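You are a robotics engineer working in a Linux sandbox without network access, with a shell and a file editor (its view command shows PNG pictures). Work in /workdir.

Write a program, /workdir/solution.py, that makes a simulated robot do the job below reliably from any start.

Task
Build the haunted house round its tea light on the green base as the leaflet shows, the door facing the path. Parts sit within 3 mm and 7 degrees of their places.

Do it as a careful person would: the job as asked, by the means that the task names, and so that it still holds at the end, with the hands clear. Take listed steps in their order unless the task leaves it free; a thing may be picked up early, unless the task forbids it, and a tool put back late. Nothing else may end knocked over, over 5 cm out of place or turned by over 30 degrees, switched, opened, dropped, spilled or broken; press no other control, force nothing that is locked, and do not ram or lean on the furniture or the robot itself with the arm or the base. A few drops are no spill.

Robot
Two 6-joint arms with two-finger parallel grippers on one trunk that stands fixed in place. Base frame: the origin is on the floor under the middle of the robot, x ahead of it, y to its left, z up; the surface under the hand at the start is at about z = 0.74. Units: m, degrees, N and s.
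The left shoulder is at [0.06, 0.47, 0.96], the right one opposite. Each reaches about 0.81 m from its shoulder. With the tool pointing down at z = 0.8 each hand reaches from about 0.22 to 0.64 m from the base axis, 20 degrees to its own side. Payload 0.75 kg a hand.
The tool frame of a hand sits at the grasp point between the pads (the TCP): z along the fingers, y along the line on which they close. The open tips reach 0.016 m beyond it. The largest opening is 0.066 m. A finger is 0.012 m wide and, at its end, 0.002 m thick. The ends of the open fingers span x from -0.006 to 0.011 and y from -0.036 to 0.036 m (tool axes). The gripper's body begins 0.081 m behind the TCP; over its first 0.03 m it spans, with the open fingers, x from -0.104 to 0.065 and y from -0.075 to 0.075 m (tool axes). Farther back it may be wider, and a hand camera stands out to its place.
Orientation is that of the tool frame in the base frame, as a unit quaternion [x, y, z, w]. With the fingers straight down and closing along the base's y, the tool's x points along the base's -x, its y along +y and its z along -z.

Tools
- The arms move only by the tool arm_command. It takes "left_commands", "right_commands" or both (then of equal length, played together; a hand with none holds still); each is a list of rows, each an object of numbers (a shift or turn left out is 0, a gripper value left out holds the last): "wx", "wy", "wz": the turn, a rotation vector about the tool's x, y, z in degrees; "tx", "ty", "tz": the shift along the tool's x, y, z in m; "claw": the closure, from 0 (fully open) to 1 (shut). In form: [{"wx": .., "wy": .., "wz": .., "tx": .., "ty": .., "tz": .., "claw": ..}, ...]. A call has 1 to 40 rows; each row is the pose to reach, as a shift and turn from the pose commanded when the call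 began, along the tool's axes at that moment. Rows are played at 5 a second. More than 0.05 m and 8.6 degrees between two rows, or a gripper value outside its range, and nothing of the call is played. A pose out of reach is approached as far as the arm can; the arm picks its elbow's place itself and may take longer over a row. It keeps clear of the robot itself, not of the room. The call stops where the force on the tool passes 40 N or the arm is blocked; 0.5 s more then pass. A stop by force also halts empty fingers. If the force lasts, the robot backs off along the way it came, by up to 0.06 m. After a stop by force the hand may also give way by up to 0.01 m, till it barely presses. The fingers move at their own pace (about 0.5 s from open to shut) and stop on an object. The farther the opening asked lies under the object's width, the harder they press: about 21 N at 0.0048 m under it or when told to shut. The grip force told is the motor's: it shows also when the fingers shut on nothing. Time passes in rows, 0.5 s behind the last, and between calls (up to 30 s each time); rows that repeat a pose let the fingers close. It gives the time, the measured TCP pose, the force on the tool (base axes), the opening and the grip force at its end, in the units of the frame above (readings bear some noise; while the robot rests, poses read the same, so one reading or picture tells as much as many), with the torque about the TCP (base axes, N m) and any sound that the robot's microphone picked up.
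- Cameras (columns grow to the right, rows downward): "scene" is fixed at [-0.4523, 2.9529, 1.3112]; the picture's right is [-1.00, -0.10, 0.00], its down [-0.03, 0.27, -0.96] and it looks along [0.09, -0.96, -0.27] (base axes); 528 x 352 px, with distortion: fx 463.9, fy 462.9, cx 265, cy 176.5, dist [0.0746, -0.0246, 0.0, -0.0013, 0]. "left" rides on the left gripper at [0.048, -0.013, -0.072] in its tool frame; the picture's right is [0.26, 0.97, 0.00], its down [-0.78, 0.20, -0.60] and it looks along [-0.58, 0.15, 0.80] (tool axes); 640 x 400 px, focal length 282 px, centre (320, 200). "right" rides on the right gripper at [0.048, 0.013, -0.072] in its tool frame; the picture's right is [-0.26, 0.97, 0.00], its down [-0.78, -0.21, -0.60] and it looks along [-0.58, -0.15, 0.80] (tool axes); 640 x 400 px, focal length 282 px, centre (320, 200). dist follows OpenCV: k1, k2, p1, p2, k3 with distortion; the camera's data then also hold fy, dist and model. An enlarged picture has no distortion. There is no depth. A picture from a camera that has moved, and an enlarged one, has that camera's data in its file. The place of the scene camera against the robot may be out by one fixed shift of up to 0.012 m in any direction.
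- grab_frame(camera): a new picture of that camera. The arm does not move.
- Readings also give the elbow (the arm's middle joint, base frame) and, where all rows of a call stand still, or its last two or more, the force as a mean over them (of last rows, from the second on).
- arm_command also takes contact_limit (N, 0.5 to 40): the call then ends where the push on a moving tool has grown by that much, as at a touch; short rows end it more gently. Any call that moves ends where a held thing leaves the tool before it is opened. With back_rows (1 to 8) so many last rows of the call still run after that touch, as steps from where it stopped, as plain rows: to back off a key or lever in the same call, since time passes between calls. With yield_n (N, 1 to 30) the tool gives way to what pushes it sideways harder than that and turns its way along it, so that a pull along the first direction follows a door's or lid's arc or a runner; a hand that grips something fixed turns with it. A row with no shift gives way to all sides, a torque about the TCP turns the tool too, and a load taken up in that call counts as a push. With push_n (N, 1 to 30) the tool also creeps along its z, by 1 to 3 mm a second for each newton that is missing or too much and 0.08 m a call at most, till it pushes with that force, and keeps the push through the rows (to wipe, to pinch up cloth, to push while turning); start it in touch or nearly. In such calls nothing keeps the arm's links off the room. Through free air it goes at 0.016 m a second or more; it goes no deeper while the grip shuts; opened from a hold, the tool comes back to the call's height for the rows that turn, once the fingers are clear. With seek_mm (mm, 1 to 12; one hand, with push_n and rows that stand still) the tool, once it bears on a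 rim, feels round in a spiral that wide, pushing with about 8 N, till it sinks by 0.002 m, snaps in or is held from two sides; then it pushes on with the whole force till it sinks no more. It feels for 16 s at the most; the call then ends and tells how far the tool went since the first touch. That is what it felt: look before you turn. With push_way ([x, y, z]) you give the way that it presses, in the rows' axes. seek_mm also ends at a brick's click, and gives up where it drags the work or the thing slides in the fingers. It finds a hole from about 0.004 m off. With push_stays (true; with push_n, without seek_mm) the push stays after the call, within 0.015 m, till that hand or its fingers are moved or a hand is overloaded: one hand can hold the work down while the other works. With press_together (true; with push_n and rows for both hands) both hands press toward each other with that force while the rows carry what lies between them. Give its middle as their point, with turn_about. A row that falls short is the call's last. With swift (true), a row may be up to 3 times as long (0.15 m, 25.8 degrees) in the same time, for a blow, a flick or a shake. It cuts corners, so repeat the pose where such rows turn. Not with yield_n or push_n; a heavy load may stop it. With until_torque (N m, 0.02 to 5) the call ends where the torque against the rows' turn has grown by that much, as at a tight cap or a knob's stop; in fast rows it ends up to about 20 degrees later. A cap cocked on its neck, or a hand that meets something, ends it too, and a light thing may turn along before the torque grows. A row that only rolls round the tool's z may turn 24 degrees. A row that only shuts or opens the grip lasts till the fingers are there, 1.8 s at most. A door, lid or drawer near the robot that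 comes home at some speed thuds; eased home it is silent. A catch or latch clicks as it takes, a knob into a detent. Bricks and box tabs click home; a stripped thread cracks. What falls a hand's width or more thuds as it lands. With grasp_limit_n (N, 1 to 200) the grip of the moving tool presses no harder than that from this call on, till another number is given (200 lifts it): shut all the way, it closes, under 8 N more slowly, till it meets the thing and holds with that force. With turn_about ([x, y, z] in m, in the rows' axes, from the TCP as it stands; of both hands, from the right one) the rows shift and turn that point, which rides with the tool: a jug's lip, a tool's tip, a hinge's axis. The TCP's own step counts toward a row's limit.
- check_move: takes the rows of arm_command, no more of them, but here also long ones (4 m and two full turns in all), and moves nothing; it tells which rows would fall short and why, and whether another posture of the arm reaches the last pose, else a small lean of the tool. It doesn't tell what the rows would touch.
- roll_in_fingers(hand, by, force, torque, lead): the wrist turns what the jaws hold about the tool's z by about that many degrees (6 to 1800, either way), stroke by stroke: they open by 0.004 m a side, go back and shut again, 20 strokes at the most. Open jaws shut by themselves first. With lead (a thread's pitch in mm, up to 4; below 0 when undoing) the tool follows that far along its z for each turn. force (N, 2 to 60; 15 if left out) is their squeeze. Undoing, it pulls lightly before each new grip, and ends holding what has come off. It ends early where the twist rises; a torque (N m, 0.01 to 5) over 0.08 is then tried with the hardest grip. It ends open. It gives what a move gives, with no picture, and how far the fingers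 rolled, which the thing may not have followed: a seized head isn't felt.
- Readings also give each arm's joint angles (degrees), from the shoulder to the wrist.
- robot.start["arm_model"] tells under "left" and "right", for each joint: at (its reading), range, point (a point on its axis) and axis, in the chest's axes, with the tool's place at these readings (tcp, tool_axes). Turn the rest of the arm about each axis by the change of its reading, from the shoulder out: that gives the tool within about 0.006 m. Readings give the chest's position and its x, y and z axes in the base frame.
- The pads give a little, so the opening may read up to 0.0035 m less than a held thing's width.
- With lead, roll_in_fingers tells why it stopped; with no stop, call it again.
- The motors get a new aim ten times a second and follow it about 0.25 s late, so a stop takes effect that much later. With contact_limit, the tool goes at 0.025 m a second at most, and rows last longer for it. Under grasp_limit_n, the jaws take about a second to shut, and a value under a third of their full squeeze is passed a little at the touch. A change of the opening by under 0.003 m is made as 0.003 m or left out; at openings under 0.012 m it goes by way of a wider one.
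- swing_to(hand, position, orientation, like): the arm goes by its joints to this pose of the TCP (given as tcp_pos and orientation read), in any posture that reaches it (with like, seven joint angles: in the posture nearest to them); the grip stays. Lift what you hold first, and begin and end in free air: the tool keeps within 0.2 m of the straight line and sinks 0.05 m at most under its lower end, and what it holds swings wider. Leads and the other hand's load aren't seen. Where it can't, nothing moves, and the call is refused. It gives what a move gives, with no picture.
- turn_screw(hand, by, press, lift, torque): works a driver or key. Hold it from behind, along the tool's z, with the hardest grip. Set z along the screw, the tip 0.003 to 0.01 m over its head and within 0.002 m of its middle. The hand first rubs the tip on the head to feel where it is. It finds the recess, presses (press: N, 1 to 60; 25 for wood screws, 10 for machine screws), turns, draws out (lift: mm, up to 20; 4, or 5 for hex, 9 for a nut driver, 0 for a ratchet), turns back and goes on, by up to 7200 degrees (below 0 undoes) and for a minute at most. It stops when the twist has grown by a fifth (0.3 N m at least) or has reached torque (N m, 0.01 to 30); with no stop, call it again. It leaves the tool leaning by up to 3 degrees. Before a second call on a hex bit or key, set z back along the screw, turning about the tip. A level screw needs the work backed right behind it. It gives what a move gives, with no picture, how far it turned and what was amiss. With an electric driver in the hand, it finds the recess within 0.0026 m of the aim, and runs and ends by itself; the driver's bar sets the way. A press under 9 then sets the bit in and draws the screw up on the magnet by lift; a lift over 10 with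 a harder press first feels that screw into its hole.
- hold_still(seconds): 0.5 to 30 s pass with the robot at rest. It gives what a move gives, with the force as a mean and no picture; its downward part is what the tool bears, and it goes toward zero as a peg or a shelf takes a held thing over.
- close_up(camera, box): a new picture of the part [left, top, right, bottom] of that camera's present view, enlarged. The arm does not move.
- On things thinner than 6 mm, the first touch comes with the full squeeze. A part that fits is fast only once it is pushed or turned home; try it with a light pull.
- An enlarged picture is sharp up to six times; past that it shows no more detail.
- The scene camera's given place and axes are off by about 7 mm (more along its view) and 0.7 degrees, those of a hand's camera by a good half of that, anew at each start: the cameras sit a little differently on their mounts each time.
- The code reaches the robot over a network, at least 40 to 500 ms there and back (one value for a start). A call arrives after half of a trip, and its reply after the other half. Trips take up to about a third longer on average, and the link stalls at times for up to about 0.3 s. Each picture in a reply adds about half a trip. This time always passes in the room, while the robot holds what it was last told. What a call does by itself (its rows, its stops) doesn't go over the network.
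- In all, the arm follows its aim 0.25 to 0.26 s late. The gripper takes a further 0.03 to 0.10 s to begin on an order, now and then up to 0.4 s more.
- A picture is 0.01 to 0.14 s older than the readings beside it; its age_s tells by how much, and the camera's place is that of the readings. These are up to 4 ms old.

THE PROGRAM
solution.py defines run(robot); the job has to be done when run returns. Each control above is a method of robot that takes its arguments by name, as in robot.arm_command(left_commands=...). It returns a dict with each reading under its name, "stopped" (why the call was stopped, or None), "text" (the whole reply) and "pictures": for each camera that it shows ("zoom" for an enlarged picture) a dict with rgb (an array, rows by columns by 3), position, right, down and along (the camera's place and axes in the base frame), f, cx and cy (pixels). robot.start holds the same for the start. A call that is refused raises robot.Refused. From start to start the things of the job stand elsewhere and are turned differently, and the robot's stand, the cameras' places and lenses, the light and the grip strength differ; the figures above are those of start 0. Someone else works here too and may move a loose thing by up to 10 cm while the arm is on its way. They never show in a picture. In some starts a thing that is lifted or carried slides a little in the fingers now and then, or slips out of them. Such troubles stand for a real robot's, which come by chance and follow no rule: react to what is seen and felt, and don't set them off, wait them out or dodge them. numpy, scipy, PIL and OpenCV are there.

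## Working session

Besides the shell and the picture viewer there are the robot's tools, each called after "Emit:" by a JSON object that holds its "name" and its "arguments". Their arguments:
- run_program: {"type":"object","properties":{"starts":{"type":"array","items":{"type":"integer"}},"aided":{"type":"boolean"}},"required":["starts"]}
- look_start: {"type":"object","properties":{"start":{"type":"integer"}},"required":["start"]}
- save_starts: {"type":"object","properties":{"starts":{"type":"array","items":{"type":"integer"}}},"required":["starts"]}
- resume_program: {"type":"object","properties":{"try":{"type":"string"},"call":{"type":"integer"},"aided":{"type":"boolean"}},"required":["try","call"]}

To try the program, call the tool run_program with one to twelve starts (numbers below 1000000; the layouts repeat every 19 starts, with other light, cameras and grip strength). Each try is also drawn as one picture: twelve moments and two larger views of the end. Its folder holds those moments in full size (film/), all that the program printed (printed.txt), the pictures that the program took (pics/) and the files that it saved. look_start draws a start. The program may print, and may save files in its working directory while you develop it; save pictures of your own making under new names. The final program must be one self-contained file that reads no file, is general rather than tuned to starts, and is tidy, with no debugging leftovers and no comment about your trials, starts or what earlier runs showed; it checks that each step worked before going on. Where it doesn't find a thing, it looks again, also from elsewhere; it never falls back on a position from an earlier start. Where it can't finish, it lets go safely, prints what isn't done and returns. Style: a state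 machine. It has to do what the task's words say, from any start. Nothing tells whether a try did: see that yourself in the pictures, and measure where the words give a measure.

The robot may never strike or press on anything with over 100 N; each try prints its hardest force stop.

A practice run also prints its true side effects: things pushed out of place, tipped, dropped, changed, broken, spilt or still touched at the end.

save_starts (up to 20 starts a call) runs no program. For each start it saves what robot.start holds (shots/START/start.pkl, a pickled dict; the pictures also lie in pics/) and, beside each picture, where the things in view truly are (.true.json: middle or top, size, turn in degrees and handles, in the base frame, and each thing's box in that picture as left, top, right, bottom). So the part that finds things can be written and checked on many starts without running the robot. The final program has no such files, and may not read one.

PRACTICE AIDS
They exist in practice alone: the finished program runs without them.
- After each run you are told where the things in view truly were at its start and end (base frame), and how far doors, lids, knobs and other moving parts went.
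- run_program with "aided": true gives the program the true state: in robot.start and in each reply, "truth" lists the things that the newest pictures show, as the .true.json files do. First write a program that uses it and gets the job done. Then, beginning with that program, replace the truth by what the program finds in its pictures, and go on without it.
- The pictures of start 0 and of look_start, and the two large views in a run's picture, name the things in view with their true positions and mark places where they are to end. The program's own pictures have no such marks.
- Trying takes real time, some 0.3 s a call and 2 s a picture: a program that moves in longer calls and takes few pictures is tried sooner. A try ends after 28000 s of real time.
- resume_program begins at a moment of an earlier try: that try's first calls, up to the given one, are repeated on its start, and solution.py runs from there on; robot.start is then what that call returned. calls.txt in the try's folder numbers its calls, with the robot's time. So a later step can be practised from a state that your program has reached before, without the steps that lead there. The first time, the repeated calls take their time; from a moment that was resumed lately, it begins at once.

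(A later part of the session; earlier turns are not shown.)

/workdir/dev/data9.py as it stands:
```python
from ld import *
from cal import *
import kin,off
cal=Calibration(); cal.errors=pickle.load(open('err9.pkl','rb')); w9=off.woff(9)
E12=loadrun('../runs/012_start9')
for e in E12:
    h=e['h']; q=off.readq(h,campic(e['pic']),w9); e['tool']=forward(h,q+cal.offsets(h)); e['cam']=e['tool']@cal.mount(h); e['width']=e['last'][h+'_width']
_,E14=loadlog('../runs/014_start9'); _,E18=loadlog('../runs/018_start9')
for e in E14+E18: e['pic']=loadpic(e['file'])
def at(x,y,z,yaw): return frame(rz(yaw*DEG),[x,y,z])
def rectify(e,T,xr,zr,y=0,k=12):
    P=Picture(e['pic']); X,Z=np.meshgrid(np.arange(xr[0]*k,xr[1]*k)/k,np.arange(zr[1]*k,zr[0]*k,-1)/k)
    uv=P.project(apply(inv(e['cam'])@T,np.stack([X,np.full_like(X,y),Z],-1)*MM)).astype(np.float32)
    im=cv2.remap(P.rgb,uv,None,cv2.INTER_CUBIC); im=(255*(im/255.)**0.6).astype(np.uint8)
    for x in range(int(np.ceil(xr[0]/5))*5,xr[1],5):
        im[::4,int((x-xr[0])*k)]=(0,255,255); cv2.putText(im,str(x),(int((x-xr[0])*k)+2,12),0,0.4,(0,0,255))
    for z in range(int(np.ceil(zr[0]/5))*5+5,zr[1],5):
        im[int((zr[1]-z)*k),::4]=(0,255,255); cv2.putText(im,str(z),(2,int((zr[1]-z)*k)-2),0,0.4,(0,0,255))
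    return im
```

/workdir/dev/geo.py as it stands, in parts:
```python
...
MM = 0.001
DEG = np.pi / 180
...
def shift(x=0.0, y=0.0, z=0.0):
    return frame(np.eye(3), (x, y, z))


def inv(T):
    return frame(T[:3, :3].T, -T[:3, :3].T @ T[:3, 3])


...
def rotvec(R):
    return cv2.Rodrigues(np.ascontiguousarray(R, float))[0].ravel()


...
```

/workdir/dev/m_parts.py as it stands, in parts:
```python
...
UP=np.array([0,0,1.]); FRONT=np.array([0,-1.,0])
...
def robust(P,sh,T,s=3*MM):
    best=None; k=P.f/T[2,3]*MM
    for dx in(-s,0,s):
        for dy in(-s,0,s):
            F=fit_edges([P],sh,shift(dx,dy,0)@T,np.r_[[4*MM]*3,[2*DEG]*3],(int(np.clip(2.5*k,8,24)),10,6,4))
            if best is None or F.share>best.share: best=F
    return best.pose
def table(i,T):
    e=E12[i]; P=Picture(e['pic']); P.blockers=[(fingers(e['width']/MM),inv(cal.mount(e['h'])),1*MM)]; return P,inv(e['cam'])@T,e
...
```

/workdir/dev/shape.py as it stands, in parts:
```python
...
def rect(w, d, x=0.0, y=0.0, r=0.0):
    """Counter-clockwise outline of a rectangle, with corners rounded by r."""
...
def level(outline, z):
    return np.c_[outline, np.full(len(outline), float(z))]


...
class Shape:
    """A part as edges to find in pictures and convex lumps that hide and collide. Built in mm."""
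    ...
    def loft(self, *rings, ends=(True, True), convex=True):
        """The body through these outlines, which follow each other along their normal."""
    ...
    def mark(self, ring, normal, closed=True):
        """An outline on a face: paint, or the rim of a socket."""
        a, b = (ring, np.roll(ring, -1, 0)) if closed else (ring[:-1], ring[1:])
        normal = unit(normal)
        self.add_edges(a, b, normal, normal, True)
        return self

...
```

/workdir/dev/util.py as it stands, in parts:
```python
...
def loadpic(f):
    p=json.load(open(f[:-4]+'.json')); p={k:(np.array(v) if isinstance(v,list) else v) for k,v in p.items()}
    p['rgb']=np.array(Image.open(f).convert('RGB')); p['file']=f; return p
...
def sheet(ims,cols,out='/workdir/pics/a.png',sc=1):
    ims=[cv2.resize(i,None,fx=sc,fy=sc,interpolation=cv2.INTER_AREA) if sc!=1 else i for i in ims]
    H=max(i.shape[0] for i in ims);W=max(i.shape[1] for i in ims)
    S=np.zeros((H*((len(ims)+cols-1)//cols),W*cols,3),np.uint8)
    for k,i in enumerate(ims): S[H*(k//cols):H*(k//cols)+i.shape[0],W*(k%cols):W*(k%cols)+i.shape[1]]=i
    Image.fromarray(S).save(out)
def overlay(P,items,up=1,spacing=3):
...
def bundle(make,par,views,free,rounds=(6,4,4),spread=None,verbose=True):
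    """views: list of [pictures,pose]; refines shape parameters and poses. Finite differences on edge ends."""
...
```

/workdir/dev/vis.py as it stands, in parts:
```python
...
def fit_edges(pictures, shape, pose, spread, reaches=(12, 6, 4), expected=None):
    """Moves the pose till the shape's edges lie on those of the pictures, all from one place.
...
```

View /workdir/pics/a.png

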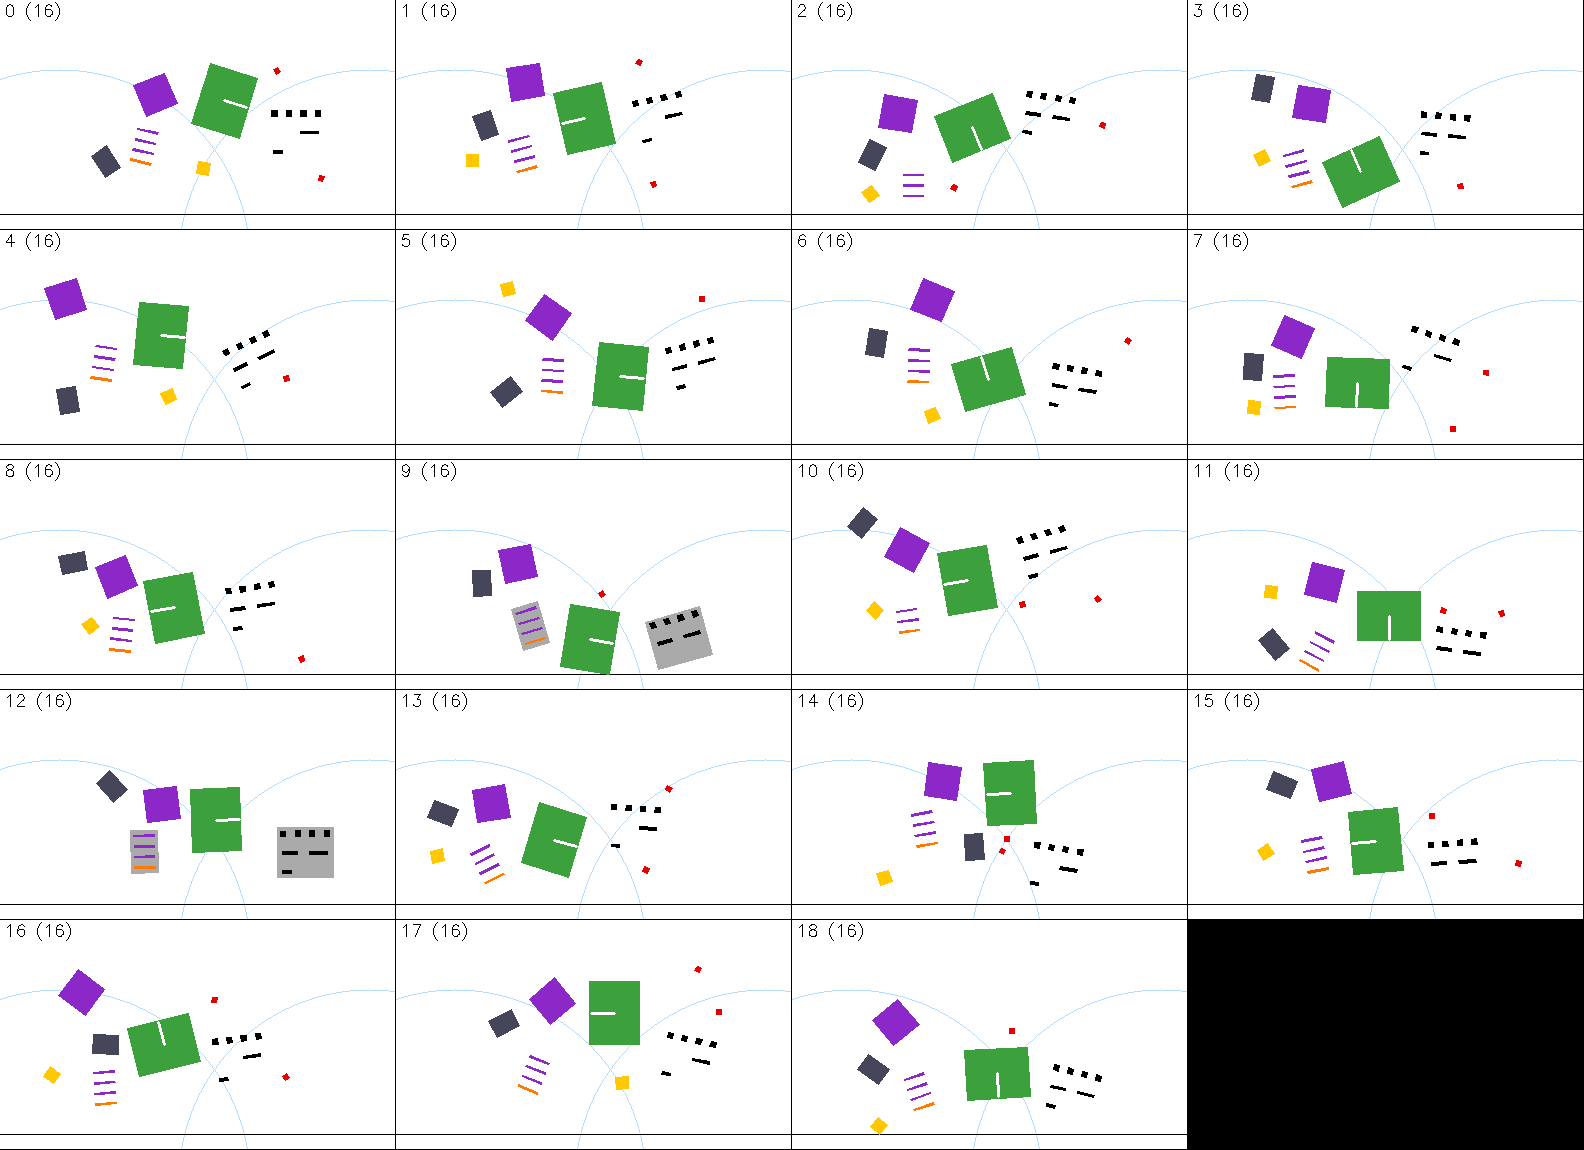

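```bash
cd /workdir/dev; rm -f ../pics/a.png; python - <<'E'
from util import *
s=pickle.load(open('/workdir/shots/9/start.pkl','rb'))
for j in s['arm_model']['left']['joints'] if 'joints' in s['arm_model']['left'] else s['arm_model']['left'].items(): print(j)
ims=[]
for n in range(19):
    p=loadpic(f'/workdir/shots/{n}/pics/000_right.png'); ims.append(p['rgb'][::-1,::-1])
    s=pickle.load(open(f'/workdir/shots/{n}/start.pkl','rb')); print(n,s['left_tcp_pos'],s['right_tcp_pos'],np.round(s['pictures']['scene']['position'],2))
sheet(ims,4,sc=0.75)
E
```

```text
('at', [52.38, 19.25, 0.0, 68.51, -0.01, 92.93, 52.28])
('range', [[-175.0, 175.0], [-104.0, 70.0], [0.0, 0.0], [2.0, 178.0], [-175.0, 175.0], [-105.0, 126.0], [-175.0, 175.0]])
('point', [[0.06, 0.47, -0.048], [0.06, 0.47, 0.0], [0.06, 0.47, 0.0], [0.1547, 0.3471, 0.2636], [0.2767, 0.1888, 0.2714], [0.3376, 0.1097, 0.2754], [0.3369, 0.1107, 0.1706]])
('axis', [[0.0, 0.0, -1.0], [0.7921, 0.6104, 0.0], [0.0, 0.0, 0.0], [0.7921, 0.6104, 0.0], [-0.6099, 0.7915, -0.0392], [0.7921, 0.6104, 0.0003], [0.0071, -0.0096, 0.9999]])
('slides', [False, False, False, False, False, False, False])
('tcp', [0.3363, 0.1116, 0.0756])
('tool_axes', [[-1.0, 0.001, 0.0063], [0.0011, 1.0, 0.0096], [-0.0063, 0.0096, -0.9999]])
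0 [0.3472, 0.0705, 0.9899] [0.3451, -0.2371, 1.0707] [-0.45  2.95  1.31]
1 [0.274, 0.0952, 1.0647] [0.2726, -0.0977, 1.0758] [ 0.06 -0.57  1.98]
2 [0.3398, 0.1001, 0.9752] [0.3857, -0.1602, 0.987] [-0.58  2.68  1.29]
3 [0.3194, 0.1533, 1.0522] [0.3294, -0.1289, 1.0318] [-0.96 -0.66  2.2 ]
4 [0.3716, 0.1915, 1.022] [0.3247, -0.142, 1.045] [-0.6  -0.38  2.13]
5 [0.3526, 0.0363, 1.0276] [0.3986, -0.2975, 1.0319] [-0.71 -0.39  2.15]
6 [0.3402, 0.0996, 0.9982] [0.3731, -0.2378, 0.9934] [-1.25 -0.21  2.03]
7 [0.3656, 0.2031, 1.0353] [0.2828, -0.0633, 1.0515] [-0.98 -0.71  2.15]
8 [0.2691, 0.1081, 1.0756] [0.3235, -0.1444, 1.0056] [-0.99 -0.64  1.59]
9 [0.3363, 0.1115, 1.0357] [0.4373, -0.2808, 0.9929] [-1.18 -0.75  2.  ]
10 [0.33, 0.1277, 0.9887] [0.3361, -0.1111, 1.0141] [-0.15 -0.48  2.18]
11 [0.3311, 0.1237, 0.9951] [0.3077, -0.1758, 1.0647] [-0.95 -0.71  1.55]
12 [0.3479, 0.0678, 1.001] [0.3757, -0.3043, 1.0608] [-1.25 -0.6   2.24]
13 [0.3607, 0.2117, 1.0297] [0.3463, -0.0713, 1.0134] [-0.57 -0.75  1.5 ]
14 [0.3211, 0.149, 1.0227] [0.3747, -0.1855, 1.0158] [-0.63 -0.6   1.85]
15 [0.3365, 0.1105, 1.052] [0.3318, -0.1241, 0.991] [-0.23 -0.96  1.46]
16 [0.3263, 0.1381, 1.0012] [0.3386, -0.1022, 0.9862] [-0.04 -0.88  2.18]
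17 [0.2871, 0.0445, 1.0811] [0.4127, -0.2715, 0.9952] [-0.88 -0.39  2.06]
18 [0.341, 0.0959, 1.0396] [0.3482, -0.2313, 1.0008] [-0.81 -0.73  1.59]
```

View /workdir/pics/a.png

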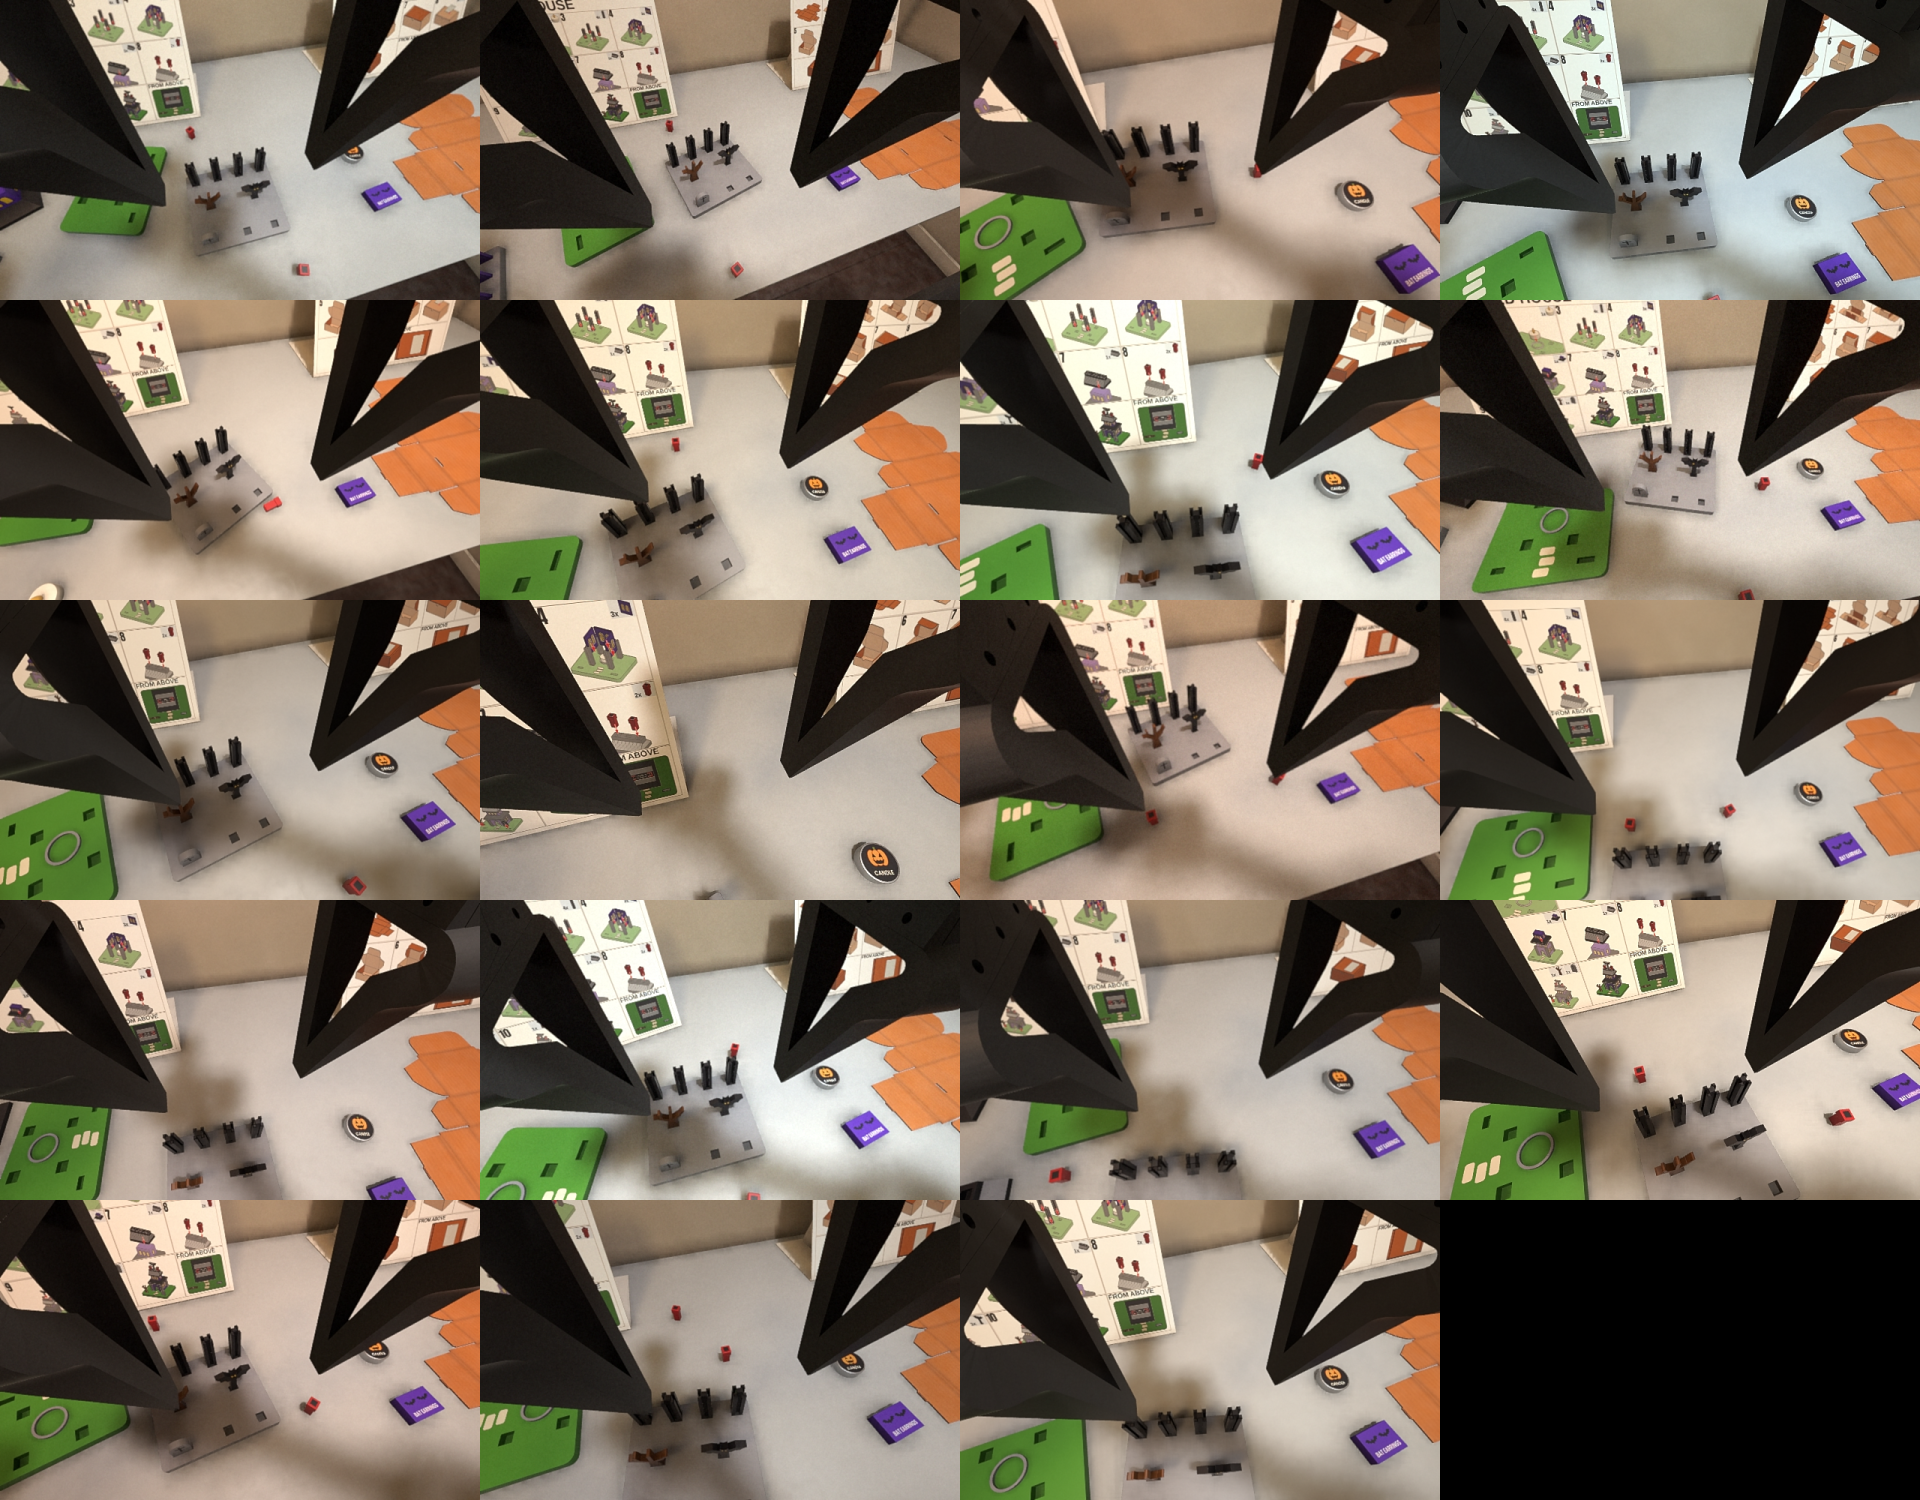

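```bash
cd /workdir/dev; ls ../runs/004_start0 ../runs/004_start0/pics | head -40; python - <<'E'
from util import *
for n in ('storey','roof'): print(n,{k:round(v,2) for k,v in pickle.load(open(f'par_{n}.pkl','rb'))[0].items()})
fs=[f for f in sorted(glob.glob('../runs/004_start0/pics/*.png')) if 'zoom' in f]
sheet([loadpic(f)['rgb'][::-1,::-1] for f in fs[-6:]],3)
E
cat > m_rack.py <<'E'
from m_parts import *
def rack(p):
    o=rect(170,150,r=p['r']); s=Shape().loft(level(o,0),level(o,14),ends=(False,True))
    for x in(p['s1'],p['s2']): s.mark(level(rect(p['s'],p['s'],x,p['sy']),14),UP)
    return s
vs=[table(i,at(.310,-.208,.74,-74)) for i in(38,39,40,41)]
par=dict(r=8,s1=13,s2=57,s=13,sy=-58)
views=[[[P],robust(P,rack(par),T)] for P,T,e in vs]
par=bundle(rack,par,views,list(par),(14,10,8,6,5,4,4),np.r_[[2*MM]*3,[.5*DEG]*3])
for v,(P,T,e) in zip(views,vs):
    W=e['cam']@v[1]; print(W[:3,3]/MM,rotvec(W[:3,:3])/DEG)
    for name,x,y in [('post',-66,58),('post',-22,58),('post',22,58),('post',66,58),('tree',-45,0),('bat',41,0),('stone',-55,-57)]:
        sh=globals()[name](pickle.load(open(f'par_{name}.pkl','rb'))[0]); T=v[1]@shift(x*MM,y*MM,4*MM); P.blockers=P.blockers[:1]+[(rack(par),v[1],0)]
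        F=fit_edges([P],sh,T,np.r_[3*MM,3*MM,.05*MM,.05*DEG,.05*DEG,1*DEG],(8,5,4)); print('  ',name,(inv(v[1])@F.pose)[:3,3]/MM,round(F.share,2),end='')
    print()
sheet([overlay(v[0][0],[(rack(par),v[1])])[::-1,::-1] for v in views],2,'/workdir/pics/b.png')
E
python m_rack.py
```

```text
../runs/004_start0:
calls.txt
film
film.png
pics
printed.txt
solution.py

../runs/004_start0/pics:
000_left.json
000_left.png
000_right.json
000_right.png
000_scene.json
000_scene.png
002_zoom.json
002_zoom.png
003_zoom.json
003_zoom.png
004_zoom.json
004_zoom.png
005_zoom.json
005_zoom.png
006_zoom.json
006_zoom.png
008_left.json
008_left.png
009_zoom.json
009_zoom.png
010_zoom.json
010_zoom.png
011_zoom.json
011_zoom.png
storey {'w': np.float64(58.02), 'd': np.float64(44.08), 'x': np.float64(-0.01), 'y': np.float64(-0.02), 'rim': np.float64(8.93), 'z': np.float64(19.01), 'ch': np.float64(2.35), 'c': np.float64(1.48), 'wx': np.float64(16.0), 'ww': np.float64(8.97), 'wb': np.float64(26.0), 'wt': np.float64(43.93), 'wy': np.float64(0.23), 'rw': np.float64(89.48)}
roof {'w': np.float64(78.07), 'd': np.float64(20.09), 'rim': np.float64(8.98), 'z': np.float64(26.1), 'sx': np.float64(26.05), 's': np.float64(13.09), 'bw': np.float64(15.04), 'bd': np.float64(9.05), 'rw': np.float64(58.81), 'rd': np.float64(44.88)}
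r=4.88(0.34) s1=9.87(0.13) s2=55.33(0.23) s=13.09(0.09) sy=-58.10(0.07) 
shares [0.8  0.8  0.86 0.87]
[ 313.37 -206.28  740.56] [  0.04   0.06 -73.29]
   post [-66.11  58.13   4.  ] 0.92   post [-22.01  58.02   4.  ] 0.93   post [21.93 58.28  4.  ] 0.93   post [65.96 58.19  4.  ] 0.91   tree [-44.86  -0.41   4.  ] 0.89   bat [40.16 -0.55  4.  ] 0.85   stone [-55.19 -57.96   4.  ] 0.98
[ 313.41 -206.59  741.35] [ -0.19   0.14 -73.28]
   post [-66.16  57.78   4.  ] 0.91   post [-22.24  57.7    4.  ] 0.93   post [21.8  57.64  4.  ] 0.97   post [65.68 57.65  4.  ] 0.93   tree [-44.88  -0.24   4.  ] 0.86   bat [40.04 -0.37  4.  ] 0.94   stone [-55.23 -58.04   4.  ] 0.67
[ 313.36 -206.38  739.91] [  0.13  -0.1  -73.32]
   post [-66.25  58.25   4.  ] 0.93   post [-22.05  58.18   4.  ] 0.91   post [21.96 58.17  4.  ] 0.95   post [65.6  57.47  4.  ] 0.97   tree [-45.27  -0.11   4.  ] 0.86   bat [39.71 -0.34  4.  ] 0.92   stone [-55.1  -57.95   4.  ] 1.0
[ 313.25 -205.69  739.83] [  0.46   0.98 -73.13]
   post [-66.31  57.79   4.  ] 0.76   post [-22.76  57.89   4.  ] 0.83   post [21.31 57.92  4.  ] 0.79   post [65.8  57.87  4.  ] 0.84   tree [-45.76  -0.3    4.  ] 0.83   bat [39.33 -0.47  4.  ] 0.86   stone [-55.4  -58.07   4.  ] 1.0
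```

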